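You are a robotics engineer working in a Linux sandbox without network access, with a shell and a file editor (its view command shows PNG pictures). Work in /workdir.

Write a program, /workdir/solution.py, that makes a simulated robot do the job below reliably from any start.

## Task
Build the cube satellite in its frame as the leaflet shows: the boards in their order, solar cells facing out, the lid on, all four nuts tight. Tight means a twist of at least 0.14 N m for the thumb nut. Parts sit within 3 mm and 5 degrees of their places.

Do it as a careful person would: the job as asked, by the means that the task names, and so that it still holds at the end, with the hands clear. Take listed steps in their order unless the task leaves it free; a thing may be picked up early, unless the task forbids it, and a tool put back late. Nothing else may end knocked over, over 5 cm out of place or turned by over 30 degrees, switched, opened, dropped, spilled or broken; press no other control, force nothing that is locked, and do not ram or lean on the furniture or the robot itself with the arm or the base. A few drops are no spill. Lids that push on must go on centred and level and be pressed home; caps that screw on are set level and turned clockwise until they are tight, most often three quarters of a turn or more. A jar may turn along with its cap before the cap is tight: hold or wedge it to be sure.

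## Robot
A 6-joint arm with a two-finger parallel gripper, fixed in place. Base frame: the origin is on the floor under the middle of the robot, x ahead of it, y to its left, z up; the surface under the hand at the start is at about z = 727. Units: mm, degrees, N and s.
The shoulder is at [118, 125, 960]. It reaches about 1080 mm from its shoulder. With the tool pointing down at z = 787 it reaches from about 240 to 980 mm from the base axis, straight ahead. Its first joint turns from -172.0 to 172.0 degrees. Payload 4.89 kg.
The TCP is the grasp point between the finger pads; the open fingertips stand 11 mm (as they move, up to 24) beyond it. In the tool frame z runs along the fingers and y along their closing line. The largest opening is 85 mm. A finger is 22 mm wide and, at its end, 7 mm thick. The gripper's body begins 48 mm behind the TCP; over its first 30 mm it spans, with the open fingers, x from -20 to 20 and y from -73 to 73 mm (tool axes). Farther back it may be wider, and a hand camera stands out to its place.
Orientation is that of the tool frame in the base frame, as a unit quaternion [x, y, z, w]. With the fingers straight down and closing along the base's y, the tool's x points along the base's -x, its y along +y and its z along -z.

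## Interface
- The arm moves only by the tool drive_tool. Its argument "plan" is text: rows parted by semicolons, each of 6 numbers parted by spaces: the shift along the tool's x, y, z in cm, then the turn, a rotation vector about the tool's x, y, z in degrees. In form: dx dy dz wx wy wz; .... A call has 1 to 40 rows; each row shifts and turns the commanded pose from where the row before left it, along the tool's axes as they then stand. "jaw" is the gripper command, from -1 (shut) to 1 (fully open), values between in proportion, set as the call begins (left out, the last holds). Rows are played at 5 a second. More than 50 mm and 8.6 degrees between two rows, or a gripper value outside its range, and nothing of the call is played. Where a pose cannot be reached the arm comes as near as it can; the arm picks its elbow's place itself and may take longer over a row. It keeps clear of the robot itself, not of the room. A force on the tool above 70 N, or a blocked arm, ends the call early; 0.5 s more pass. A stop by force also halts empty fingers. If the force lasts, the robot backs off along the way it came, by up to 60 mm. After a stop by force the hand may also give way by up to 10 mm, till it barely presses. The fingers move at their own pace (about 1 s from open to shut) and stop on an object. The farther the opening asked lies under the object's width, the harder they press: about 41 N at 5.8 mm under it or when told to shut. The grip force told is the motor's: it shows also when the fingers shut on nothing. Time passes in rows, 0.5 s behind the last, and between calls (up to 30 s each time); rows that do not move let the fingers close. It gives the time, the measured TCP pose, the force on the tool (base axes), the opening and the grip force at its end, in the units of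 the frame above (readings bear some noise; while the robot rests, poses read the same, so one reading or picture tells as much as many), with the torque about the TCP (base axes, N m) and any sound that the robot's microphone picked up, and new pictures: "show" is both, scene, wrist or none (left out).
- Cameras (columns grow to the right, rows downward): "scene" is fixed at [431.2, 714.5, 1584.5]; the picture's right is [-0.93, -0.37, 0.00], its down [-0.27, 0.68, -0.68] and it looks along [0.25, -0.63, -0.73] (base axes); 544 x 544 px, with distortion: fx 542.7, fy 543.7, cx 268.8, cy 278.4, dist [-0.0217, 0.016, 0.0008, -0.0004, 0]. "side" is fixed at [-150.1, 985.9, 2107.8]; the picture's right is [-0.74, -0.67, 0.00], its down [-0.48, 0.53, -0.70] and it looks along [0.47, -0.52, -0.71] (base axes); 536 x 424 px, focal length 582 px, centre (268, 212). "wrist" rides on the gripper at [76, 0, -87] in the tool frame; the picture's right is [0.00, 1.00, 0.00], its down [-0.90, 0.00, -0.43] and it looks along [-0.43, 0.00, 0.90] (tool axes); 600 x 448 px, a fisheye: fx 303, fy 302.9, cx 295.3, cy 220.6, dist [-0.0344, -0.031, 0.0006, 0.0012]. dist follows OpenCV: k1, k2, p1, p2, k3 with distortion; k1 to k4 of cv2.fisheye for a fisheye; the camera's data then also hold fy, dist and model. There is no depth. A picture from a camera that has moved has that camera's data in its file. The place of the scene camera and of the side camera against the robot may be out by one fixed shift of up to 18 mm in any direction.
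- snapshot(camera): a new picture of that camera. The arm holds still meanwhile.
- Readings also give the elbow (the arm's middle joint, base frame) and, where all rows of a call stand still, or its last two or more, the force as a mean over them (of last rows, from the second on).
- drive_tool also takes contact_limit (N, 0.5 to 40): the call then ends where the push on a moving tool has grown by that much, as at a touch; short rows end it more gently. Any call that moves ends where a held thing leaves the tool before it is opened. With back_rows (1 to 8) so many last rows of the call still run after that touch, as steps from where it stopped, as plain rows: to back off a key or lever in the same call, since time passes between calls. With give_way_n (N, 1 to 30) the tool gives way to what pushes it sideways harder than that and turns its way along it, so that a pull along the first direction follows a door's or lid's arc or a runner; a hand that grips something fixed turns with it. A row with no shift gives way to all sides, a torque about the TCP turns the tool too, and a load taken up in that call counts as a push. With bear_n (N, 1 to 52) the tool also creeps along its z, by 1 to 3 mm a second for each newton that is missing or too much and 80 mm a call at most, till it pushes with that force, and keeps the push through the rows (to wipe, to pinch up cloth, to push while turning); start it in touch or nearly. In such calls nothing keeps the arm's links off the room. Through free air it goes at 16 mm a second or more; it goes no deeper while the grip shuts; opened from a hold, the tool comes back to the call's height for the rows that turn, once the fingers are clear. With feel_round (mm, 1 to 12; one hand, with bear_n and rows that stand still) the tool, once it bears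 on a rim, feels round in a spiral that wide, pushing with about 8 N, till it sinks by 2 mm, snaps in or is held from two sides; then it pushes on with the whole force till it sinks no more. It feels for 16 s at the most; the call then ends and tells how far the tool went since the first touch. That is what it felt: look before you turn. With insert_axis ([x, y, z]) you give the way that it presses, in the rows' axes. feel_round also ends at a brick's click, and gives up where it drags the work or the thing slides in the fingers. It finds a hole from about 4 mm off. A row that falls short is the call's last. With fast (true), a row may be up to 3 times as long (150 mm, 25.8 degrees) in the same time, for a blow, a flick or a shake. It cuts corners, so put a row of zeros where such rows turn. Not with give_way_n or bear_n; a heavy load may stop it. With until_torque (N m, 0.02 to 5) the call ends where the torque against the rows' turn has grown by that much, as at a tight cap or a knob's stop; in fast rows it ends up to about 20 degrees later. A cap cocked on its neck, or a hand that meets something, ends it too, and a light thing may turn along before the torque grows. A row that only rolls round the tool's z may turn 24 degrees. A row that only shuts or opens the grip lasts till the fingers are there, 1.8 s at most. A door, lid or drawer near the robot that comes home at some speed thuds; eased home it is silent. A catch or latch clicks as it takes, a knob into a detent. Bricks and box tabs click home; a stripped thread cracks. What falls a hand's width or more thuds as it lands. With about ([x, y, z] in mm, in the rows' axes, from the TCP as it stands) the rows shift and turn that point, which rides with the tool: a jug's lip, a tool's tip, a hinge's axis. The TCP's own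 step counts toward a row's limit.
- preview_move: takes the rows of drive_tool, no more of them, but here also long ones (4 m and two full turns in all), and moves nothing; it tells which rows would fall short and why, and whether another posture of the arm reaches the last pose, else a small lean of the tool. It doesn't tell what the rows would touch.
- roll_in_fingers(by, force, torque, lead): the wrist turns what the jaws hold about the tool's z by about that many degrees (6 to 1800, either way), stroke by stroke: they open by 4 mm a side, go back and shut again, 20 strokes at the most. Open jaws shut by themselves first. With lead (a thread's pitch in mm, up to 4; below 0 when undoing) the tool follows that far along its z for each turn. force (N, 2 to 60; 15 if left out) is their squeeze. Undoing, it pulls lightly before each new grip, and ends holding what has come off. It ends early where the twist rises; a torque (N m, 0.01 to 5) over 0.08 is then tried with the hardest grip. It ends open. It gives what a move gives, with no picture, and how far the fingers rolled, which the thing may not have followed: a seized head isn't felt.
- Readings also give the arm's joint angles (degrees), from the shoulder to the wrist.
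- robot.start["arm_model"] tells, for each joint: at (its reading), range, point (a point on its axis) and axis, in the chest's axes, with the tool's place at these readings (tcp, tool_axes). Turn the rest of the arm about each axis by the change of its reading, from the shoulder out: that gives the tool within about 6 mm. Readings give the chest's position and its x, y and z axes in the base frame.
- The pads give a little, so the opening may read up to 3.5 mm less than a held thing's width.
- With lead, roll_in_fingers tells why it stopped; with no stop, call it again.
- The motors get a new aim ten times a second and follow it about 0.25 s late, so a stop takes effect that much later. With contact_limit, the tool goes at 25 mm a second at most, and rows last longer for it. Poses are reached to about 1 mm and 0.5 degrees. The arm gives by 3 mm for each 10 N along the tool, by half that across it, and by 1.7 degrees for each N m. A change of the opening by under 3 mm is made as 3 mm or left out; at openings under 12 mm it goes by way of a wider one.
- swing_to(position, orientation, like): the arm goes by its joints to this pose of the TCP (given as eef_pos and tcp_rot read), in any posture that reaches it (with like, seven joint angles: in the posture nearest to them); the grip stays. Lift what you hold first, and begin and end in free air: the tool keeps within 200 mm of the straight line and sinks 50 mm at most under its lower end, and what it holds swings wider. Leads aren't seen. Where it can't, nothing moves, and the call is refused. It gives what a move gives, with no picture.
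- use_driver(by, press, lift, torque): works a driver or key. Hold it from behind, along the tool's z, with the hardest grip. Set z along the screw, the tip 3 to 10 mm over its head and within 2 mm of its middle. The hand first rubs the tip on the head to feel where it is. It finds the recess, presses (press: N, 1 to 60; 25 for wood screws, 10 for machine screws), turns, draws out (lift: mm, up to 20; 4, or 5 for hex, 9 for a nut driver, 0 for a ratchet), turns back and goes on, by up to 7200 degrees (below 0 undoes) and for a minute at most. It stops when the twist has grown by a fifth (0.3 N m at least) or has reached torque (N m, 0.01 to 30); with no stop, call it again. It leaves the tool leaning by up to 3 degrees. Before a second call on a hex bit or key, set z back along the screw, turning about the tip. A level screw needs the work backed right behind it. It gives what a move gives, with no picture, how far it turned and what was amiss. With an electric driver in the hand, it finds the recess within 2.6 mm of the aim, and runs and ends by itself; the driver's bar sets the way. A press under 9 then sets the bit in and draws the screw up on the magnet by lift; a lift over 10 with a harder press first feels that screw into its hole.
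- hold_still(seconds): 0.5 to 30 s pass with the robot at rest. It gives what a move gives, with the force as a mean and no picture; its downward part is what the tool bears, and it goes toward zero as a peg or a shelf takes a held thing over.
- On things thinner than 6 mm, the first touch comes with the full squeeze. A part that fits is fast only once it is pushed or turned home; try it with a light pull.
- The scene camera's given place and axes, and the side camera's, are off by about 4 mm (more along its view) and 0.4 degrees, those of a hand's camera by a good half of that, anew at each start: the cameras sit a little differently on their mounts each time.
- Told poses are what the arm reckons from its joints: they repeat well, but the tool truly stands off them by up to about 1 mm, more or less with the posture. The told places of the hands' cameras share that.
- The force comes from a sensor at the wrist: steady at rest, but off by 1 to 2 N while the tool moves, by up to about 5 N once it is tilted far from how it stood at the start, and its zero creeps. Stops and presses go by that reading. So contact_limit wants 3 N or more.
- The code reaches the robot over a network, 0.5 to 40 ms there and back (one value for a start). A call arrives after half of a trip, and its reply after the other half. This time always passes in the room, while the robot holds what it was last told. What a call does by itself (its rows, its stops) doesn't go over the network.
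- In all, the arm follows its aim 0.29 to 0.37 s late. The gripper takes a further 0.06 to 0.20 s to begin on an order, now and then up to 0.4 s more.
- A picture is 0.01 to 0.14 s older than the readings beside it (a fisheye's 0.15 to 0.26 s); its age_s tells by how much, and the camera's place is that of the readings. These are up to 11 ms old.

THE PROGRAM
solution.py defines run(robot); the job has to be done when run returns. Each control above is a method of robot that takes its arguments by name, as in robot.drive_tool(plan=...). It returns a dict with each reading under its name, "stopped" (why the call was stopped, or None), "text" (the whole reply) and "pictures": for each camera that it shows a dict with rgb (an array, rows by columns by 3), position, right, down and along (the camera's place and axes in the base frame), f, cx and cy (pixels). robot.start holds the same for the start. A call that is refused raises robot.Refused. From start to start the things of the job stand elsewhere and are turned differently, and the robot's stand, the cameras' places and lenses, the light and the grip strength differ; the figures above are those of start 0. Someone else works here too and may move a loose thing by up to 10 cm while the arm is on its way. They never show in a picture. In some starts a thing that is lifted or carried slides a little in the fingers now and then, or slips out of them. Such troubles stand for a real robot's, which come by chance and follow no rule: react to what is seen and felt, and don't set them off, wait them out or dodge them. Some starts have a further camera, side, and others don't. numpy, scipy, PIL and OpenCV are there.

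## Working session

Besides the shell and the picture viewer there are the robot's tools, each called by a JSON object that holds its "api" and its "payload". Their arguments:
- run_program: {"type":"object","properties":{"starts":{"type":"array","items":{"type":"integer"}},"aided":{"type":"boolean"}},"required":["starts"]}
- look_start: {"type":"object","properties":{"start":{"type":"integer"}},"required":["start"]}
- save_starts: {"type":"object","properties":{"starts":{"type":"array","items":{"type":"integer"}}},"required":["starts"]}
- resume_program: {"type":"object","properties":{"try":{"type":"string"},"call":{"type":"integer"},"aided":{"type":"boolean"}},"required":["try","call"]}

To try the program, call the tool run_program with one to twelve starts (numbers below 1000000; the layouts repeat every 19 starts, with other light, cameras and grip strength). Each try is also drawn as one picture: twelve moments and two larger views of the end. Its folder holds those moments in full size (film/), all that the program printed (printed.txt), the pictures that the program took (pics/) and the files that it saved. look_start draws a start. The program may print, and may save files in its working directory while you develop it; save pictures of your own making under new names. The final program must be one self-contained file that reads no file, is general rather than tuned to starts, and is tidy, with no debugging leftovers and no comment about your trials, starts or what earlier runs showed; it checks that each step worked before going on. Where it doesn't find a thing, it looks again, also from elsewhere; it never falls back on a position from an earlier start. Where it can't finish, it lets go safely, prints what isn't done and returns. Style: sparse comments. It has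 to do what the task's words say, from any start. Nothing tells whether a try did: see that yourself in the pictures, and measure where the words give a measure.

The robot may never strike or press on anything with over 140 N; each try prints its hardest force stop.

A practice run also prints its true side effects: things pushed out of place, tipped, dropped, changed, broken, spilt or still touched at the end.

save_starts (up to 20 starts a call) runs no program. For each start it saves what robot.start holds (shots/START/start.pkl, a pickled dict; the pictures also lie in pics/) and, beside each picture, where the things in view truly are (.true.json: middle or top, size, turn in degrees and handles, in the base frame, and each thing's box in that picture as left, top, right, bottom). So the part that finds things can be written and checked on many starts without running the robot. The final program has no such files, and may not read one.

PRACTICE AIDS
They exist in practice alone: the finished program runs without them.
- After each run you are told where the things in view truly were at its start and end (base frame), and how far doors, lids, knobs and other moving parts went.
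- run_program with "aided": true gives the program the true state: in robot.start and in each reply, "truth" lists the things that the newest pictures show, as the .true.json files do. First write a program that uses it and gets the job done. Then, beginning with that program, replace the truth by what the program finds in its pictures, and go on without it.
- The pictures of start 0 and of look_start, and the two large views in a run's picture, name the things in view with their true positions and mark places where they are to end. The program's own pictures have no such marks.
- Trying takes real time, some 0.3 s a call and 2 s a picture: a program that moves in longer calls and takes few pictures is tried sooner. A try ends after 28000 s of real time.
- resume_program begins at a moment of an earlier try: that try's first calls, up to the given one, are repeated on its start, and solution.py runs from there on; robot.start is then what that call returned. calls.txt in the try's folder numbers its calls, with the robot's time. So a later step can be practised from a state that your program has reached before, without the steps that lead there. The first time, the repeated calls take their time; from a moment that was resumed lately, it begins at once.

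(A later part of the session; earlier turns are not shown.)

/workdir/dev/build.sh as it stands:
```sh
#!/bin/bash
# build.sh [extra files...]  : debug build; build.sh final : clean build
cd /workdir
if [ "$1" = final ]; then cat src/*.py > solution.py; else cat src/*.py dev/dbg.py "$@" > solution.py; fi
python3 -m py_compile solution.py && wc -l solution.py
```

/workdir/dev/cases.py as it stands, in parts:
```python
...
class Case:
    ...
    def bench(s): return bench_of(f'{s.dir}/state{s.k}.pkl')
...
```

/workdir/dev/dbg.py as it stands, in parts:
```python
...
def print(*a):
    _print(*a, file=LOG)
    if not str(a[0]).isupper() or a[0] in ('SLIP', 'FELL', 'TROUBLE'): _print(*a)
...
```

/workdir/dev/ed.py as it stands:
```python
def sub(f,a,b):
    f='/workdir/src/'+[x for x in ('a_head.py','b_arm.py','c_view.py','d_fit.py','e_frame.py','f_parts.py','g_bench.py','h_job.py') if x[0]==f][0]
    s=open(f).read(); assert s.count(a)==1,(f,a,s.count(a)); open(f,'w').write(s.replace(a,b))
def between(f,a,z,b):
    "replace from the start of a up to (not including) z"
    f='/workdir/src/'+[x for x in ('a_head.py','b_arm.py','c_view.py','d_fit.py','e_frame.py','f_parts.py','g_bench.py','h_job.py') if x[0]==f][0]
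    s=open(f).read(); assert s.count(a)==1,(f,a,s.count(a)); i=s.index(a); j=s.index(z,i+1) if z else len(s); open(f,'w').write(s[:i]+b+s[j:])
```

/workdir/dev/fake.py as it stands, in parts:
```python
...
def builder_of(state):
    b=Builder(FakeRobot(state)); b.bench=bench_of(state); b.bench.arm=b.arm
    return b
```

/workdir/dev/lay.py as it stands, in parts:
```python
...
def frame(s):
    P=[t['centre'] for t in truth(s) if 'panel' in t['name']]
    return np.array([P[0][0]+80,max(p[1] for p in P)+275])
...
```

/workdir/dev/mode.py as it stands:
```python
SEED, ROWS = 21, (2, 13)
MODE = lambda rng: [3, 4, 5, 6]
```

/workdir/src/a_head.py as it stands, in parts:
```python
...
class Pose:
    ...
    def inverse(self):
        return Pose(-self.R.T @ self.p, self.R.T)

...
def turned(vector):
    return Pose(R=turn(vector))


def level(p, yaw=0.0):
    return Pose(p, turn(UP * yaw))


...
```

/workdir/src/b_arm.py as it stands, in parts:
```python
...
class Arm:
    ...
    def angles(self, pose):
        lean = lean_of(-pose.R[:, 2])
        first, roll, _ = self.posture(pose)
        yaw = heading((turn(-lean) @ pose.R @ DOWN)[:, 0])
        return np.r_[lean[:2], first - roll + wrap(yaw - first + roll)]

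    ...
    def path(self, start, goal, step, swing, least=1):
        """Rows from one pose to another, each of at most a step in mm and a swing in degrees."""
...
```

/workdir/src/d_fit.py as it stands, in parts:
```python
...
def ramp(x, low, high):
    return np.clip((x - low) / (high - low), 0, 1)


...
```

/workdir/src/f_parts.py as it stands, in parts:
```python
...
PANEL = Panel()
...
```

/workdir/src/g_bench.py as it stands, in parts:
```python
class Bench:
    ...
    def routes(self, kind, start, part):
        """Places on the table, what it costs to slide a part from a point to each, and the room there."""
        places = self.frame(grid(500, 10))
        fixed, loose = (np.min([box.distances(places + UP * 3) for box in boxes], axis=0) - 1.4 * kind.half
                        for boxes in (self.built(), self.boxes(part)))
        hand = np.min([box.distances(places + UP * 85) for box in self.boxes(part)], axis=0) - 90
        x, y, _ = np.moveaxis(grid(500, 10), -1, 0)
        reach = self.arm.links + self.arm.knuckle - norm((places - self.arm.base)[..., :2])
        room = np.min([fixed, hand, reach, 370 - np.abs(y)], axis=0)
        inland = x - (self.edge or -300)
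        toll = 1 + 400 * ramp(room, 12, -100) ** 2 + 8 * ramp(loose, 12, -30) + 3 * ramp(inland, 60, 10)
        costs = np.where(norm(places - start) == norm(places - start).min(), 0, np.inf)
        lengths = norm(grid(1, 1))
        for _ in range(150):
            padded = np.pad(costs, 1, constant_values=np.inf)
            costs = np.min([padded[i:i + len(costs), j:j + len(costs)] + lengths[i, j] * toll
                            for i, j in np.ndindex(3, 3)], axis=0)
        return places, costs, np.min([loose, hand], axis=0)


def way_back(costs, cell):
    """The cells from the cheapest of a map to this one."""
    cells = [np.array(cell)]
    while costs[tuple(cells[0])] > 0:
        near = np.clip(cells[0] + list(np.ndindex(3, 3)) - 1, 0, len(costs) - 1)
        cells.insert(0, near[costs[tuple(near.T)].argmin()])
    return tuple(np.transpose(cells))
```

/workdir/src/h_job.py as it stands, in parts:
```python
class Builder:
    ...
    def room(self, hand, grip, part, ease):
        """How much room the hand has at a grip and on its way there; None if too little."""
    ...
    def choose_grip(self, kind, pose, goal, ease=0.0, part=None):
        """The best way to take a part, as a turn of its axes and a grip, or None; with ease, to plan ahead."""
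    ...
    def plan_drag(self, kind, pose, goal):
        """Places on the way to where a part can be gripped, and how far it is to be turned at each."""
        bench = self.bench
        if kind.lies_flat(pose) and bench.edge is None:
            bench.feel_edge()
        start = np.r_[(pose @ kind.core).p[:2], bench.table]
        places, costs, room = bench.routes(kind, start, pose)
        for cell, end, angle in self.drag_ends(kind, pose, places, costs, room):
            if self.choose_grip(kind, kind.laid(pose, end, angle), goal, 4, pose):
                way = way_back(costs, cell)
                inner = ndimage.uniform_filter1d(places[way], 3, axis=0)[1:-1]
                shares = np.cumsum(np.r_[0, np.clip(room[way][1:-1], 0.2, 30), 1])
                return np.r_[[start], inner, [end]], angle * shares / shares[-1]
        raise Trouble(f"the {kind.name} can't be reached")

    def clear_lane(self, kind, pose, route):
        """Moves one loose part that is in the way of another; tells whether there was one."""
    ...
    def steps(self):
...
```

```bash
cd /workdir && cat src/a_head.py src/b_arm.py; cat dev/drops.py; cat dev/t28.py
```

```text
"""Builds the cube satellite: three boards, four solar panels, the lid and four thumb nuts."""
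import contextlib
import copy
import functools
import itertools
import re

import cv2
import numpy as np
from scipy import ndimage
from scipy.optimize import least_squares
from scipy.spatial.transform import Rotation

DOWN = np.diag([-1.0, 1.0, -1.0])
UP = np.array([0.0, 0.0, 1.0])
STILL = np.zeros(6)
QUARTERS = 0, 90, 180, 270
TABLE = 727.0
APPROACH = 45.0
OVERHANG = 28.0
HOUSING = 42 * np.array([(np.cos(a), np.sin(a)) for a in np.radians(range(0, 360, 45))])


class Trouble(Exception):
    """A step that didn't work and may be tried again."""


class Slipped(Trouble):
    """A part left the fingers."""


class Failure(Exception):
    """A step that can't be put right."""


def norm(v):
    return np.linalg.norm(v, axis=-1)


def wrap(angle):
    return (angle + 180) % 360 - 180


def turn(vector):
    return Rotation.from_rotvec(vector, degrees=True).as_matrix()


def vector_of(R):
    return Rotation.from_matrix(R).as_rotvec(degrees=True)


def heading(v):
    return np.degrees(np.arctan2(v[1], v[0]))


class Pose:
    def __init__(self, p=(0, 0, 0), R=np.eye(3)):
        self.p, self.R = np.array(p, float), R

    def __matmul__(self, other):
        return Pose(self(other.p), self.R @ other.R)

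    def __call__(self, points):
        return np.asarray(points, float) @ self.R.T + self.p

    def inverse(self):
        return Pose(-self.R.T @ self.p, self.R.T)

    def shifted(self, v):
        return Pose(self.p + v, self.R)

    def raised(self, height):
        return self.shifted(UP * height)

    def at_height(self, z):
        return self.raised(z - self.p[2])

    def nudged(self, d):
        """Shifted by d[:3] and turned by d[3:], in its own axes."""
        return self @ Pose(d[:3], turn(d[3:]))

    def tipped(self, vector):
        return Pose(self.p, turn(vector) @ self.R)

    @property
    def yaw(self):
        return heading(self.R[:, 0])

    @property
    def tilt(self):
        return np.degrees(np.arccos(np.clip(self.R[2, 2], -1, 1)))


def turned(vector):
    return Pose(R=turn(vector))


def level(p, yaw=0.0):
    return Pose(p, turn(UP * yaw))


def hand_at(p, yaw=0.0):
    """Fingers down; the camera is on the side opposite to the heading yaw."""
    return Pose(p, turn(UP * yaw) @ DOWN)


def leaning(p, angles):
    """A hand's pose from its lean about x and y and its heading."""
    return hand_at(p, angles[2]).tipped([angles[0], angles[1], 0])


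def lean_of(up):
    """The level rotation vector that takes the vertical to this direction."""
    axis = np.cross(UP, up)
    return axis / (norm(axis) + 1e-12) * np.degrees(np.arctan2(norm(axis), up[2]))


class Box:
    """A solid that stands on a pose."""

    def __init__(self, pose, half_x, half_y, height):
        self.pose, self.half = pose @ Pose(UP * height / 2), np.array([half_x, half_y, height / 2])

    def points(self):
        return self.pose(np.array(list(itertools.product(np.linspace(-1, 1, 5), repeat=3))) * self.half)

    def distances(self, points):
        beyond = np.abs(self.pose.inverse()(points)) - self.half
        return norm(np.maximum(beyond, 0)) + np.minimum(beyond.max(-1), 0)

    def crossing(self, points, way, margin=0.0):
        """How far along a way each point enters and leaves the box."""
        start, way = self.pose.inverse()(points), way @ self.pose.R + 1e-9
        a, b = ((side * (self.half + margin) - start) / way for side in (-1, 1))
        return np.minimum(a, b).max(-1), np.maximum(a, b).min(-1)

    def lift(self, points, margin):
        """How far the points have to rise to pass over the box."""
        enter, leave = self.crossing(points, UP, margin)
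        return leave[enter < leave].max(initial=-np.inf)


def tip_length(width):
    """How far the fingertips stand beyond the TCP at an opening."""
    return np.sqrt(57.5 ** 2 - (width / 2 - 5.5) ** 2) - 33


@functools.lru_cache(None)
def hand_pieces(width):
    """The hand as convex pieces in the tool frame, each filled with points."""
    h, t = width / 2, tip_length(width)
    finger = [((-11, 11, h, h + 7, t), (-11, 11, h, h + 7, t - 8)),
              ((-11, 11, h, h + 13, t - 8), (-11, 11, h, h + 13, t - 38)),
              ((-14, 14, h, h + 31, t - 40), (-8, 8, 40, 70, -68 - 0.3 * width)),
              ((-20, 20, h, h + 15, t - 38), (-20, 20, 5, 25, -78))]
    mirrored = [[(x0, x1, -y1, -y0, z) for x0, x1, y0, y1, z in piece] for piece in finger]
    body = [((-20, 20, -25, 25, -48), (-20, 20, -42, 42, -103)),
            ((-38, 38, -38, 38, -103), (-40, 40, -40, 40, -200)),
            ((-54, -34, -18, 18, -81), (-54, -34, -18, 18, -120)),
            ((62, 88, -14, 14, -85), (38, 100, -14, 14, -120))]
    return [np.array([(x, y, z) for x0, x1, y0, y1, z in np.linspace(*piece, 7)
                      for x in np.linspace(x0, x1, 4) for y in np.linspace(y0, y1, 4)])
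            for piece in finger + mirrored + body]


def plan_of(rows):
    return '; '.join(' '.join(f'{v:.4f}' for v in row / [10, 10, 10, 1, 1, 1]) for row in rows)


class Arm:
    """Moves the tool to poses in the base frame and keeps the latest readings."""

    def __init__(self, robot):
        self.robot = robot
        model = robot.start['arm_model']
        point = np.array(model['point']) + robot.start['chest position']
        tcp = np.array(model['tcp']) + robot.start['chest position']
        side, wrist = np.array(model['axis'][1]), np.array(model['axis'][5])
        self.base = point[0]
        self.offset = (point[5] - point[0]) @ side
        self.links = sum(norm(np.cross(point[b] - point[a], side)) for a, b in ((1, 3), (3, 4)))
        self.knuckle = abs((point[6] - point[5]) @ wrist)
        self.length = norm(np.cross(tcp - point[5], wrist))
        self.roll_limit = model['range'][6][1] - 4
        self.holding = False
        self.read(robot.start)
        self.resync()
        picture = robot.start['pictures']['wrist']
        self.seat = self.told_seat = self.pose.inverse() @ Pose(picture['position'], axes_of(picture))

    def read(self, reply):
        self.reply = reply
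        self.pose = Pose(reply['eef_pos'], Rotation.from_quat(reply['tcp_rot']).as_matrix())
        self.force = np.array(reply.get('mean force', reply['wrist_force']), float)
        self.width = reply['grip_width']
        self.stopped = reply['stopped']

    def resync(self):
        self.aim = self.pose.shifted(-self.force * [0.15, 0.15, 0.3])
        self.samples = 0

    def joints(self, pose):
        """The first joint's angle, the common axis of the next three, and the wrist's two centres."""
        wrist = pose.p - self.length * pose.R[:, 2]
        first = heading(wrist - self.base) - np.degrees(np.arcsin(min(1, self.offset / norm((wrist - self.base)[:2]))))
        side = turn(UP * first)[:, 1]
        out = np.cross(pose.R[:, 2], side)
        return first, side, wrist, wrist - self.knuckle * out / norm(out)

    def posture(self, pose):
        """First joint, last joint and the spare length of the arm at a pose."""
        first, side, _, knuckle = self.joints(pose)
        spare = self.links - norm(knuckle - self.offset * side - self.base)
        return first, np.degrees(np.arctan2(side @ pose.R[:, 0], side @ pose.R[:, 1])), spare

    def reaches(self, pose, spare=8.0, ease=0.0):
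        """Whether the arm gets to a pose with its wrist some degrees off its limits."""
        first, roll, left = self.posture(pose)
        outward, sideways, up = pose.R[:, 2] @ turn(UP * first)
        return (spare <= left < self.links - 190 and abs(roll) <= self.roll_limit - ease
                and abs(sideways) < np.cos(np.radians(17 + ease)) and -105 < heading([-up, outward]) < 65)

    def wrist(self, pose):
        """Points of the wrist's housings and of the forearm."""
        _, side, wrist, knuckle = self.joints(pose)
        end, out = knuckle - self.offset * side, (wrist - knuckle) / self.knuckle
        span = self.base - end
        forearm = turn(side * np.degrees(np.arccos(min(1, norm(span) / self.links)))) @ span / norm(span)
        tubes = ((wrist, pose.R[:, 2], out, -66, 40), (knuckle, out, side, -66, 60),
                 (end, side, out, -66, 90), (end, forearm, side, 70, 250))
        return np.concatenate([start + along * axis + HOUSING @ [across, np.cross(axis, across)]
                               for start, axis, across, *ends in tubes for along in np.linspace(*ends, 6)])

    def body(self, pose, *widths, every=1):
        """Points of the hand at some openings, and of the wrist."""
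        hand = np.concatenate([piece[::every] for width in widths for piece in hand_pieces(round(width))])
        return np.r_[pose(hand), self.wrist(pose)]

    def within_reach(self, pose, spare=8.0, pivot=0.0):
        """The pose, leant outward as far as the arm's length requires, about a point along the fingers."""
        for _ in range(12):
            first, _, left = self.posture(pose)
            if left > spare - 0.1:
                break
            lean = turn(UP * first)[:, 1] * np.degrees((left - spare) / (self.length + pivot))
            pose = (pose @ Pose(UP * pivot)).tipped(lean) @ Pose(-UP * pivot)
        return pose

    def angles(self, pose):
        lean = lean_of(-pose.R[:, 2])
        first, roll, _ = self.posture(pose)
        yaw = heading((turn(-lean) @ pose.R @ DOWN)[:, 0])
        return np.r_[lean[:2], first - roll + wrap(yaw - first + roll)]

    def between(self, start, goal, shares):
        """Poses on the way to a goal."""
        a, b = self.angles(start), self.angles(goal)
        spare = min(8.0, self.posture(start)[2], self.posture(goal)[2])
        return [self.within_reach(leaning(start.p + t * (goal.p - start.p), a + t * (b - a)), spare) for t in shares]

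    def path(self, start, goal, step, swing, least=1):
        """Rows from one pose to another, each of at most a step in mm and a swing in degrees."""
        turning = norm(self.angles(goal) - self.angles(start))
        n = int(np.ceil(max(least, norm(goal.p - start.p) / step, turning / swing)))
        poses = [start] + self.between(start, goal, np.arange(1, n) / n)
        steps = [p.inverse() @ q for p, q in zip(poses, poses[1:] + [goal])]
        rows = np.array([np.r_[s.p, vector_of(s.R)] for s in steps])
        if norm(rows[:, 3:]).max() > 1.06 * swing and n < 150:
            return self.path(start, goal, step, swing, n + 1 + n // 5)
        return list(rows)

    def confirms(self, hand):
        """Whether the robot itself expects to get to a pose along the fingers, coming from above."""
        before = self.within_reach(hand @ Pose(-UP * APPROACH), 4)
        poses = [self.aim, self.within_reach(before.raised(120), 4), before, hand]
        rows = [row for start, goal in zip(poses, poses[1:]) for row in self.path(start, goal, 100, 20)]
        try:
            short = re.search(r'fall short: [^(]*?(\d+) \(', self.robot.preview_move(plan=plan_of(rows))['text'])
        except self.robot.Refused:
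            return False
        return not short or int(short[1]) < len(rows) - 1

    def drive(self, rows, width=None, **options):
        if width is not None:
            options['jaw'] = float(np.clip(width / 42.5 - 1, -1, 1))
        try:
            self.read(self.robot.drive_tool(plan=plan_of(rows), **options))
        except self.robot.Refused as refusal:
            raise Trouble(f'a move was refused ({refusal})') from None
        for row in rows:
            self.aim = self.aim.nudged(row)
        error = self.aim.inverse() @ self.pose
        loaded = norm(self.force) > 3.5
        if self.stopped or 'bear_n' in options or (norm(error.p) > 3 and not loaded):
            self.resync()
        elif not loaded:
            # The aim can't be read back, so it is averaged from the readings.
            self.samples += 1
            self.aim = self.aim.nudged(np.r_[error.p, vector_of(error.R)] * max(1 / self.samples, 0.25))
        if self.holding and (self.width < 1.2 or 'left the tool' in (self.stopped or '')):
            self.holding = False
            raise Slipped('a part slipped out of the fingers')
        return not self.stopped

    def go(self, goal, step=40.0, swing=8.0, rest=0, **options):
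        rows = self.path(self.aim, goal, step, swing) + [STILL] * rest
        while len(rows) > 40:
            early = {k: v for k, v in options.items() if k != 'show'}
            if not self.drive(rows[:36], **early):
                return False
            rows = rows[36:]
        return self.drive(rows, **options)

    def move(self, goal, **options):
        """Goes to a pose through free air; where something is in the way it goes back."""
        start = self.aim
        if not self.go(goal, **options):
            self.go(start, step=20)
            raise Trouble('the arm was stopped on its way')

    def rise(self, height, **options):
        if self.aim.p[2] < height - 2:
            self.move(self.within_reach(self.aim.at_height(height), 4), **options)

    def lower(self, goal, limit=5.0):
        """Goes on slowly; tells whether it got there without a touch."""
        return self.go(goal, step=4, contact_limit=limit)

    def settle(self, goal):
        """Goes to a pose and corrects a sideways error larger than the arm's own steps."""
        self.move(goal, step=20, rest=1)
        for _ in range(2):
            error = (goal.p - self.pose.p) * [1, 1, 0]
            if norm(error) > 0.65:
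                self.move(self.aim.shifted(0.6 * error))

    def roll(self, angle, step, pitch=0.0, **options):
        """Turns the hand clockwise about the fingers; tells whether nothing stopped it."""
        n = int(np.ceil(abs(angle) / step + 1e-6))
        return self.drive([np.array([0, 0, pitch / 360, 0, 0, 1]) * angle / n] * n, **options)

    def grip(self, width):
        self.drive([STILL], width=width)
        return self.width

    def look(self):
        self.drive([STILL] * 2, show='wrist')
        picture = self.reply['pictures']['wrist']
        # The camera's axes are told more finely than the tool's.
        return View(picture, Pose(self.pose.p, axes_of(picture) @ self.told_seat.R.T), self.seat, self.width)

# practice only: lets parts go on purpose soon after they are lifted, then lets the real recovery run
_drv = Arm.drive
SAB = dict(rows=None)
def _drive(self, rows, width=None, **o):
    if SAB['rows'] is not None and self.holding:
        n = SAB['rows']
        if n >= len(rows):
            SAB['rows'] -= len(rows)
        else:
            SAB['rows'] = None
            if n: _drv(self, rows[:n], width, **o)
            self.holding = False
            _drv(self, (rows[n:] + [STILL] * 3)[:3], self.width + 14)
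            _drv(self, [STILL] * 5, 0, show='both')
            b = BUILDER[0]
            known = [(p @ kd.core).p for kd, p in b.bench.fitted + b.bench.loose() if kd is b.kind]
            T = [t for t in self.reply.get('truth', []) if b.kind.name in t['name'] and all(norm(t['centre'] - p) > 14 for p in known)]
            print('FELL', b.kind.name, [((t['centre'] - b.bench.frame.p).round().tolist(), t['tilt']) for t in T])
            raise Slipped('dropped on purpose')
    return _drv(self, rows, width, **o)
Arm.drive = _drive
def run(robot):
    b = Builder(robot); arm, bench = b.arm, b.bench
    rng = np.random.default_rng(SEED + int(abs(np.sum(robot.start['pictures']['wrist']['rgb'][::7, ::7].astype(int)))))
    b.attempt(bench.find_frame); b.attempt(bench.survey)
    steps = b.steps()
    drops = MODE(rng)
    for k, step in enumerate(steps[:max(drops) + 1]):
        SAB['rows'] = int(rng.integers(*ROWS)) if k in drops else None
        save_state(b, f'state{k}.pkl'); print('STEP', k, step[0], arm.reply['time'])
        try:
            b.attempt(*step[1:])
        except (Trouble, Failure) as e:
            print('Stopped:', step[0], e); return
    print('All done.')
import glob,re,pickle,sys,numpy as np
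w=lambda a:(a+180)%360-180
for f in sorted(sum((glob.glob(f'runs/{p}*/log.txt') for p in sys.argv[1:]),[])):
    d=f[:-8]; L=open(f).read().split('\n'); pic=None; cur=None
    for l in L:
        if l.startswith('   PIC'): pic=l.split()[1]
        m=re.match(r'FOUND solar panel \[([^]]*)\] (\d+) (-?\d+)',l)
        if m: found=(np.array(m[1].split(),float),int(m[2]),int(m[3]),pic)
        m=re.match(r'GRIP None 3 \[([^]]*)\] (\d+)',l)
        if m and int(m[2])<170:
            D=pickle.load(open(f'{d}/{found[3]}.pkl','rb')); c=found[0]+D['frame'][0]; e=''
            T=[t for t in D['truth'] or [] if 'solar' in t['name']]
            if T:
                t=min(T,key=lambda t:np.linalg.norm(t['centre']-c)); e=f"err {(t['centre']-c).round(1)[:2]} {(t['yaw']-found[2]+90)%180-90:.0f}"
            cur=[d[5:].replace('_start','s'),f't{found[1]}',m[1].replace('.','').split(),e]
        if cur:
            m=re.match(r'[\d.]+ \S*enter>lower\S* p \[([^]]*)\] a \[([^]]*)\]',l)
            if m and len(cur)==4: cur.append('lean %d'%np.linalg.norm(np.array(m[2].split(),float)[:2]))
            if l.startswith('OFFSET enter'): cur.append(l[13:].replace('  ',' '))
            if re.match('Trouble|STEP|TROUBLE|All done',l): print(*cur,l[9:40] if 'rouble' in l else 'ok'); cur=None
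```

```bash
cd /workdir && cp -r src dev/src_old6 && python - <<'E'
import sys; sys.path.insert(0,'dev')
from ed import *
sub('g',"""        toll = 1 + 400 * ramp(room, 12, -100) ** 2 + 8 * ramp(loose, 12, -30) + 3 * ramp(inland, 60, 10)
""","""        toll = 1 + 400 * ramp(room, 12, -100) ** 2 + 8 * ramp(loose, 12, -30)
        toll += 3 * ramp(inland, 70, 40) + 30 * ramp(inland, 50, 10) + 300 * ramp(inland, 10, 0)
""")
E
grep -n "def ramp" -A3 src/*.py; cat dev/fake.py; ls runs/046_start15 | head -50; grep -n "def laid" -B1 -A14 src/f_parts.py;  grep -n "def lies_flat" -A4 src/f_parts.py
```

```text
src/d_fit.py:7:def ramp(x, low, high):
src/d_fit.py-8-    return np.clip((x - low) / (high - low), 0, 1)
src/d_fit.py-9-
src/d_fit.py-10-
from cases import *
class FakeRobot:
    class Refused(Exception): pass
    def __init__(s,state):
        s.start=pickle.load(open(sorted(glob.glob('/workdir/shots/*/start.pkl'))[0],'rb'))
        s.start['arm_model']=pickle.load(open(state,'rb'))['model']
    def preview_move(s,plan): return {'text':''}
def builder_of(state):
    b=Builder(FakeRobot(state)); b.bench=bench_of(state); b.bench.arm=b.arm
    return b
001_find_frame.pkl
002_find_frame.pkl
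003_measure_frame.pkl
004_measure_frame.pkl
005_measure_frame.pkl
006_measure_frame.pkl
007_measure_frame.pkl
008_measure_frame.pkl
009_measure_frame.pkl
010_measure_frame.pkl
011_measure_frame.pkl
012_survey.pkl
013_survey.pkl
014_survey.pkl
015_survey.pkl
016_survey.pkl
017_survey.pkl
018_glance.pkl
019_pick.pkl
020_enter.pkl
021_glance.pkl
022_pick.pkl
023_search_round.pkl
024_search_round.pkl
025_search_round.pkl
026_search_round.pkl
027_examine_round.pkl
028_examine_round.pkl
029_examine_round.pkl
030_examine_round.pkl
031_search_round.pkl
032_search_round.pkl
033_search_round.pkl
034_search_round.pkl
035_examine_round.pkl
036_examine_round.pkl
037_examine_round.pkl
038_examine_round.pkl
039_examine_round.pkl
040_examine_round.pkl
041_examine_round.pkl
042_examine_round.pkl
043_examine_round.pkl
044_examine_round.pkl
045_examine_round.pkl
046_examine_round.pkl
047_enter.pkl
048_glance.pkl
049_pick.pkl
050_enter.pkl
70-
71:    def laid(self, pose, place, angle):
72-        """The pose of the part once it has been turned and has settled at a place."""
73-        core = pose @ self.core
74-        core = settled(core, (0, 180) if self.lies_flat(pose) else (0, 90, 180)).tipped(UP * angle)
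75-        pose = Pose(place, core.R) @ self.core.inverse()
76-        return pose.raised(place[2] - self.lowest(pose))
77-
78-    def attitude(self, held, rest):
79-        """The most upright hand that sets the held part down on the origin at a tilt."""
80-        lean = lean_of(DOWN @ (held @ self.core).R[:, 2])
81-        hand = hand_at([0, 0, 0]).tipped(lean * (rest / max(norm(lean), 1e-6) - 1))
82-        return hand.shifted(-np.r_[(hand @ held @ self.core).p[:2], self.lowest(hand @ held)])
83-
84-    def usable(self, grips):
85-        """The grips that leave the hand over the table when the part is put down, or let go just above it."""
67:    def lies_flat(self, pose):
68-        """Whether the part offers no grip when it lies on the table with this side up."""
69-        return False
70-
71-    def laid(self, pose, place, angle):
--
232:    def lies_flat(self, pose):
233-        return pose.tilt > 90
234-
235-    def likeness(self, r, g, b):
236-        return ramp(self.tint(r, g, b), 0.18, 0.3)
--
392:    def lies_flat(self, pose):
393-        return True
394-
395-    def viewpoint(self, pose, yaw):
396-        return pose @ hand_at([0, 20, 130], -90)
```

```bash
cd /workdir && cat dev/dbg.py; grep -n "DRAG\|FOUND\|STEP\|FELL\|Trouble\|ROUTE" runs/046_start15/log.txt | cut -c1-220 | head -60
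```

```text
# ---- debug wrapper (never part of the final program) ----
import pickle, sys, time
np.set_printoptions(suppress=True, precision=2, linewidth=200)
LOG = open('log.txt', 'w', buffering=1)
_print = print
def print(*a):
    _print(*a, file=LOG)
    if not str(a[0]).isupper() or a[0] in ('SLIP', 'FELL', 'TROUBLE'): _print(*a)
def who(depth=2):
    f = sys._getframe(depth); n = []
    while f and f.f_code.co_name != 'run':
        if f.f_code.co_name not in ('_drive', '_look', 'attempt', '<listcomp>', 'go', 'move', '_read'): n.append(f.f_code.co_name)
        f = f.f_back
    return '>'.join(n[::-1])
_r = Arm.read
def _read(self, reply):
    _r(self, reply)
    if hasattr(self, 'aim'):
        _print(f"{reply['time']:.1f} {who()} p {self.pose.p.round(1)} a {self.angles(self.pose).round(1)} F {self.force.round(1)} M {reply['moment']} w {self.width} g {reply['gripper_force']} {(self.stopped or '')[:90]}", *[k for k in reply if 'reach' in k], file=LOG)
Arm.read = _read
_l = Arm.look; N = [0]
def _look(self):
    v = _l(self); N[0] += 1; w = who(); b = BUILDER[0]
    name = f"{N[0]:03d}_{w.replace('>look_from', '').replace('>look', '').split('>')[-1]}"
    held = b.held and b.arm.holding and (b.held.p, b.held.R)
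    pickle.dump(dict(pic=v.picture, p=v.tool.p, R=v.tool.R, width=v.width, truth=self.reply.get('truth'), seat=(self.seat.p, self.seat.R), mat=b.bench.mat, held=held, kind=b.kind and b.kind.name,
                     frame=b.bench.frame and (b.bench.frame.p, b.bench.frame.R), time=self.reply['time']), open(name + '.pkl', 'wb'))
    _print('   PIC', name, file=LOG)
    if held and self.reply.get('truth'):
        c = (v.tool @ b.held)(UP * getattr(b.kind, 'height', 89) / 2)
        T = [t for t in self.reply['truth'] if b.kind.name in t['name']]
        if T:
            t = min(T, key=lambda t: norm(t['centre'] - c))
            _print('   HELD', b.kind.name, 'true-believed (tool axes)', ((t['centre'] - c) @ v.tool.R).round(1), 'yaw', t['yaw'], round((v.tool @ b.held).yaw, 1), 'tilt', t['tilt'], file=LOG)
    return v
Arm.look = _look
BUILDER = []
_i = Builder.__init__
def _init(self, robot):
    BUILDER[:] = [self]; _i(self, robot)
Builder.__init__ = _init
def save_state(b, name):
    arm = b.arm; robot = arm.robot; arm.robot = None
    def plain(o):
        if isinstance(o, Pose): return ('Pose', o.p, o.R, o in b.bench.fallen)
        if isinstance(o, Part): return ('Part', o.name)
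        if isinstance(o, set): return set()
        if isinstance(o, tuple): return [plain(x) for x in o]
        if isinstance(o, Box): return ('Box', plain(o.pose), o.half)
        if isinstance(o, list): return [plain(x) for x in o]
        if isinstance(o, dict): return {k.name: plain(v) for k, v in o.items()}
        return o
    d = dict(bench={k: plain(v) for k, v in vars(b.bench).items() if k != 'arm'}, seat=plain(arm.seat), told=plain(arm.told_seat), model=robot.start['arm_model'])
    arm.robot = robot
    pickle.dump(d, open(name, 'wb'))
def load_state(robot, name):
    d = pickle.load(open(name, 'rb'))
    kinds = {k.name: k for k in (BATTERY, COMPUTER, RADIO, LID, NUT, PANEL)}
    fallen = set()
    def rich(o):
        if isinstance(o, tuple) and o and isinstance(o[0], str):
            if o[0] == 'Pose':
                p = Pose(o[1], o[2])
                if o[3]: fallen.add(p)
                return p
            if o[0] == 'Part': return kinds[o[1]]
            x = Box.__new__(Box); x.pose, x.half = rich(o[1]), o[2]; return x
        if isinstance(o, list): return [rich(x) for x in o]
        if isinstance(o, dict): return {kinds[k]: rich(v) for k, v in o.items()}
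        return o
    robot.start['arm_model'] = d['model']
    if 'wrist' not in robot.start.get('pictures', {}):
        robot.start['pictures'] = robot.snapshot(camera='wrist')['pictures']
    b = Builder(robot)
    for k, v in d['bench'].items(): setattr(b.bench, k, rich(v))
    b.bench.fallen = fallen
    b.arm.seat, b.arm.told_seat = rich(d['seat']), rich(d['told'])
    return b
def truth(b, name, show='both'):
    b.arm.drive([STILL], show=show)
    return [(np.round(t['centre'] - b.bench.frame.p, 1), t['yaw'], t['tilt']) for t in b.arm.reply['truth'] if name in t['name']]
def spy(cls, name, show):
    f = getattr(cls, name)
    def g(self, *a, **k):
        r = f(self, *a, **k)
        show(self, r, *a)
        return r
    g.__code__ = g.__code__.replace(co_name='_drive')
    setattr(cls, name, g)
rel = lambda p: (p - BUILDER[0].bench.frame.p).round(1)
spy(Bench, 'find', lambda s, r, kind: print('FOUND', kind.name, rel((r @ kind.core).p), round((r @ kind.core).tilt), round(r.yaw), 'fallen' * (r in s.fallen)))
spy(Bench, 'make_out', lambda s, r, kind, *a: print('EXAMINE' if 'examine' in who() else 'STRAY', kind.name, round(r[0], 2), rel(r[1].p), round(r[1].tilt)))
spy(Builder, 'choose_grip', lambda s, r, kind, pose, *a: r and len(a) < 2 and print('GRIP', r[1].rest, r[1].width, r[1].hand.p.round(), round((pose @ r[0] @ r[1].hand).tilt)))
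spy(Builder, 'choose_drag', lambda s, r, kind, pose, route, angles: print('DRAG', rel(route[[0, -1]]).round().tolist(), len(route), round(angles[-1]), round(r[1][0].yaw), r[0]))
spy(Builder, 'offset', lambda s, r, goal: print('OFFSET', who().split('>')[-1], r.p.round(1), round(r.yaw, 1)))
spy(Builder, 'engaged', lambda s, r, *a: print('PUSH', r))
spy(Bench, 'feel_edge', lambda s, r: print('EDGE', s.edge))
_attempt = Builder.attempt
def attempt(self, step, *a):
    if self.bench.frame is not None and a:
        k = len(self.bench.fitted); save_state(self, f'state{k}.pkl'); print('STEP', k, self.arm.reply['time'])
    return _attempt(self, step, *a)
Builder.attempt = attempt
52:STEP 0 battery board 65.0
53:STEP 0 65.0
57:FOUND battery board [-153.9  327.3   23. ] 0 89 
87:STEP 1 computer board 117.3
88:STEP 1 117.3
93:FOUND computer board [-91.2 174.   23. ] 0 -9 
102:Trouble: a part slipped out of the fingers.
132:FOUND computer board [-87.5 184.2  23.1] 1 -27 fallen
141:Trouble: a part slipped out of the fingers.
171:FOUND computer board [-155.9   35.7   24.1] 162 -23 fallen
200:FOUND computer board [-110.4  240.4   16.9] 179 -30 fallen
243:FOUND computer board [-250.8  187.8   23.1] 0 -89 fallen
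272:STEP 2 radio board 377.5
273:STEP 2 377.5
278:FOUND radio board [-227.8    7.8   23. ] 0 56 
307:STEP 3 back panel 419.0
308:STEP 3 419.0
315:FOUND solar panel [ -79.8 -274.4   49.5] 90 0 
325:FELL solar panel [([47.0, -180.0, 1.0], 90)]
326:Trouble: dropped on purpose.
366:FOUND solar panel [  47.  -180.1    2.8] 180 -57 fallen
379:FOUND lid [-181.8 -142.     2. ] 0 -165 
389:Trouble: a part slipped out of the fingers.
421:FOUND solar panel [  46.8 -180.     2.7] 180 -57 fallen
436:FOUND lid [-182.3 -142.4    2.4] 0 -165 fallen
471:FOUND solar panel [  46.9 -180.1    2.8] 180 -57 fallen
476:FOUND thumb nut [ -32.1 -158.3   11. ] 0 0 
509:FOUND solar panel [  46.9 -180.1    2.8] 180 -57 fallen
510:DRAG [[47.0, -180.0, 0.0], [-160.0, -177.0, 0.0]] 22 -65 165 60
549:FOUND solar panel [-159.6 -176.6    2.9] 180 -120 fallen
550:DRAG [[-160.0, -177.0, 0.0], [-320.0, -210.0, 0.0]] 17 -70 160 60
595:FOUND solar panel [-318.7 -209.7    2.7] 180 171 fallen
596:DRAG [[-319.0, -210.0, 0.0], [-320.0, -210.0, 0.0]] 2 -20 151 60
636:FOUND solar panel [-320.2 -209.8    2.8] 180 153 fallen
668:Trouble: the solar panel doesn't go in.
693:FOUND solar panel [-97.9 232.4   2.1] 0 -112 fallen
694:DRAG [[-98.0, 232.0, 0.0], [-270.0, 150.0, 0.0]] 22 13 -168 60
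731:FOUND solar panel [-264.4  152.7    2.2] 0 -99 fallen
732:DRAG [[-264.0, 153.0, 0.0], [-350.0, -60.0, 0.0]] 22 12 -172 60
816:FOUND solar panel [ -80.  -320.9   49.5] 90 0 
841:STEP 4 left panel 1305.4
842:STEP 4 1305.4
849:FOUND solar panel [ -80.  -370.4   49.6] 90 0 
859:FELL solar panel [([220.0, -190.0, -721.0], 90), ([-46.0, -142.0, 1.0], 90)]
860:Trouble: dropped on purpose.
906:FOUND solar panel [ -45.9 -141.3    3.1] 180 0 fallen
907:DRAG [[-46.0, -141.0, 0.0], [-320.0, -210.0, 0.0]] 28 100 165 60
937:FOUND solar panel [-318.  -207.5    2.8] 180 97 fallen
947:Trouble: a part slipped out of the fingers.
992:FOUND solar panel [-266.8 -117.4    5. ] 177 118 fallen
993:DRAG [[-267.0, -117.0, 0.0], [-320.0, -150.0, 0.0]] 6 0 -153 60
1033:FOUND solar panel [-307.5 -142.     2.7] 179 118 fallen
1070:FOUND solar panel [-252.3  246.1    2. ] 0 -158 fallen
1071:DRAG [[-252.0, 246.0, 0.0], [-290.0, 40.0, 0.0]] 22 63 -164 60
1106:FOUND solar panel [-291.    41.7    2.1] 0 -96 fallen
1107:DRAG [[-291.0, 42.0, 0.0], [-320.0, -150.0, 0.0]] 20 50 178 60
1153:FOUND solar panel [-321.2 -148.1    2.2] 0 -48 fallen
1185:STEP 5 right panel 1833.4
1186:STEP 5 1833.4
1193:FOUND solar panel [ -80.  -416.2   49.6] 90 0 
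```

```bash
cd /workdir && python - <<'E'
import sys; sys.path.insert(0,'dev')
from ed import *
sub('h',"""                way = way_back(costs, cell)
                inner = ndimage.uniform_filter1d(places[way], 3, axis=0)[1:-1]
                shares = np.cumsum(np.r_[0, np.clip(room[way][1:-1], 0.2, 30), 1])
                return np.r_[[start], inner, [end]], angle * shares / shares[-1]
""","""                way = way_back(costs, cell)
                route = np.r_[[start], ndimage.uniform_filter1d(places[way], 3, axis=0)[1:-1], [end]]
                # A part strays as it turns, so a wide turn ends short of the edge.
                count = len(route) - 5 * (abs(angle) > 40 and len(route) > 8)
                shares = np.cumsum(np.r_[0, np.clip(room[way][1:count - 1], 0.2, 30), 1])
                return route[:count], angle * shares / shares[-1]
""")
E
dev/build.sh; cat dev/cases.py | head -60; cat > dev/t30.py <<'E'
from fake import *
import time
b=builder_of('runs/046_start15/state4.pkl'); bench=b.bench
print(bench.frame.p, bench.edge)
goal=b.steps()[3][3]
for p,yaw,tilt in (((-98,232),-112,0),((-264,153),-99,0),((-252,246),-158,0),((-46,-141),0,180),((-300,100),0,0)):
    for it in range(6):
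        core=level(bench.frame.p+[p[0],p[1],2.5],yaw)@turned([tilt,0,0])
        pose=core@PANEL.core.inverse()
        bench.leads[PANEL].insert(0,pose); bench.fallen.add(pose)
        if b.choose_grip(PANEL,pose,goal): print('  grip'); bench.leads[PANEL].remove(pose); break
        t=time.time(); route,angles=b.plan_drag(PANEL,pose,goal)
        bench.leads[PANEL].remove(pose)
        if len(route)>1.4*22: route,angles=route[:22],angles[:22]
        print(p,(route-bench.frame.p)[::3,:2].round().astype(int).tolist(),(route[-1]-bench.frame.p)[:2].round(),len(route),round(angles[-1]),round(time.time()-t,1))
        p=(route[-1]-bench.frame.p)[:2].round(); yaw+=angles[-1]
E
PYTHONPATH=dev python dev/t30.py
```

```text
1987 solution.py
from load import *
KINDS={k.name:k for k in (BATTERY,COMPUTER,RADIO,LID,NUT,PANEL)}
def bench_of(f):
    d=pickle.load(open(f,'rb')); fallen=set()
    def rich(o):
        if isinstance(o,tuple) and o and isinstance(o[0],str):
            if o[0]=='Pose': return Pose(o[1],o[2])
            if o[0]=='Part': return KINDS[o[1]]
            x=Box.__new__(Box); x.pose,x.half=rich(o[1]),o[2]; return x
        if isinstance(o,list): return [rich(x) for x in o]
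        if isinstance(o,dict): return {KINDS[k]:rich(v) for k,v in o.items()}
        return o
    b=Bench(None)
    for k,v in d['bench'].items(): setattr(b,k,rich(v))
    return b
class Case:
    def __init__(s,f):
        s.__dict__.update(pickle.load(open(f,'rb'))); s.dir=os.path.dirname(f); s.k=f.split('case')[-1][:-4]
        s.name=s.dir.split('/')[-1].replace('_start','s')+'/'+s.k; s.kind=KINDS[s.kind]; s.centre=np.array(s.truth['centre'],float)
    def bench(s): return bench_of(f'{s.dir}/state{s.k}.pkl')
    def views(s,which): return [ld(glob.glob(f'{s.dir}/{n:03d}_*.pkl')[0]) for n in getattr(s,which)]
def cases(*pats): return [Case(f) for p in pats or ['*'] for f in sorted(glob.glob(f'/workdir/runs/{p}/case*.pkl'))]
def crop(v,p,half,size=200,im=None):
    c=v.project(p); r=half*303/norm(p-v.camera.p); k=size/2/r
    M=np.array([[k,0,size/2-k*c[0]],[0,k,size/2-k*c[1]]])
    return cv2.warpAffine(bgr(v.rgb) if im is None else bgr(im),M,(size,size),flags=cv2.INTER_LINEAR),M
if __name__=='__main__':
    ims=[];names=[]
    for c in cases(*sys.argv[1:]):
        vs=c.views('close'); ims+=[crop(v,c.centre,max(30,1.9*c.kind.half))[0] for v in vs]+[np.zeros((200,200,3),np.uint8)]*(4-len(vs)); names+=[c.name,str(c.truth['tilt']),'','']
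    sheet(ims,8,names=names)Traceback (most recent call last):
  File "/workdir/dev/t30.py", line 1, in <module>
    from fake import *
  File "/workdir/dev/fake.py", line 1, in <module>
    from cases import *
  File "/workdir/dev/cases.py", line 1, in <module>
    from load import *
  File "/workdir/dev/load.py", line 3, in <module>
    exec(compile(_src,'SRC','exec'))
    ~~~~^^^^^^^^^^^^^^^^^^^^^^^^^^^^
  File "SRC", line 8, in <module>
    if 'o' in d: d.update(p=d['o']['eef_pos'],width=d['o']['grip_width'])
    ^^^^^^
ModuleNotFoundError: No module named 'cv2'
```

```bash
cd /workdir && env | grep -i python; which -a python python3; python dev/t30.py
```

```text
PYTHONDONTWRITEBYTECODE=1
/bin/python
/bin/python3
[915.15  69.59 726.68] -335.1814576581331
(-98, 232) [[-98, 232], [-130, 233], [-160, 240], [-190, 240], [-220, 240], [-250, 240], [-280, 240], [-310, 240]] [-320.  240.] 23 -20 0.4
  grip
(-264, 153) [[-264, 153], [-290, 180], [-320, 210]] [-320.  210.] 7 -60 21.8
  grip
(-252, 246) [[-252, 246], [-280, 250], [-310, 246]] [-320.  240.] 8 0 0.2
  grip
(-46, -141) [[-46, -141], [-80, -160], [-110, -160], [-140, -163], [-170, -183], [-200, -197], [-230, -207], [-260, -210]] [-270. -210.] 23 100 3.0
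[-270. -210.] [[-270, -210], [-300, -210]] [-320. -210.] 6 0 0.3
  grip
(-300, 100) [[-300, 100], [-273, 120], [-263, 150]] [-270.  160.] 8 -160 40.9
[-270.  160.] [[-270, 160], [-300, 190]] [-320.  210.] 6 0 16.1
  grip
```

```bash
cd /workdir && dev/build.sh dev/mode.py dev/drops.py
```

```text
2025 solution.py
```

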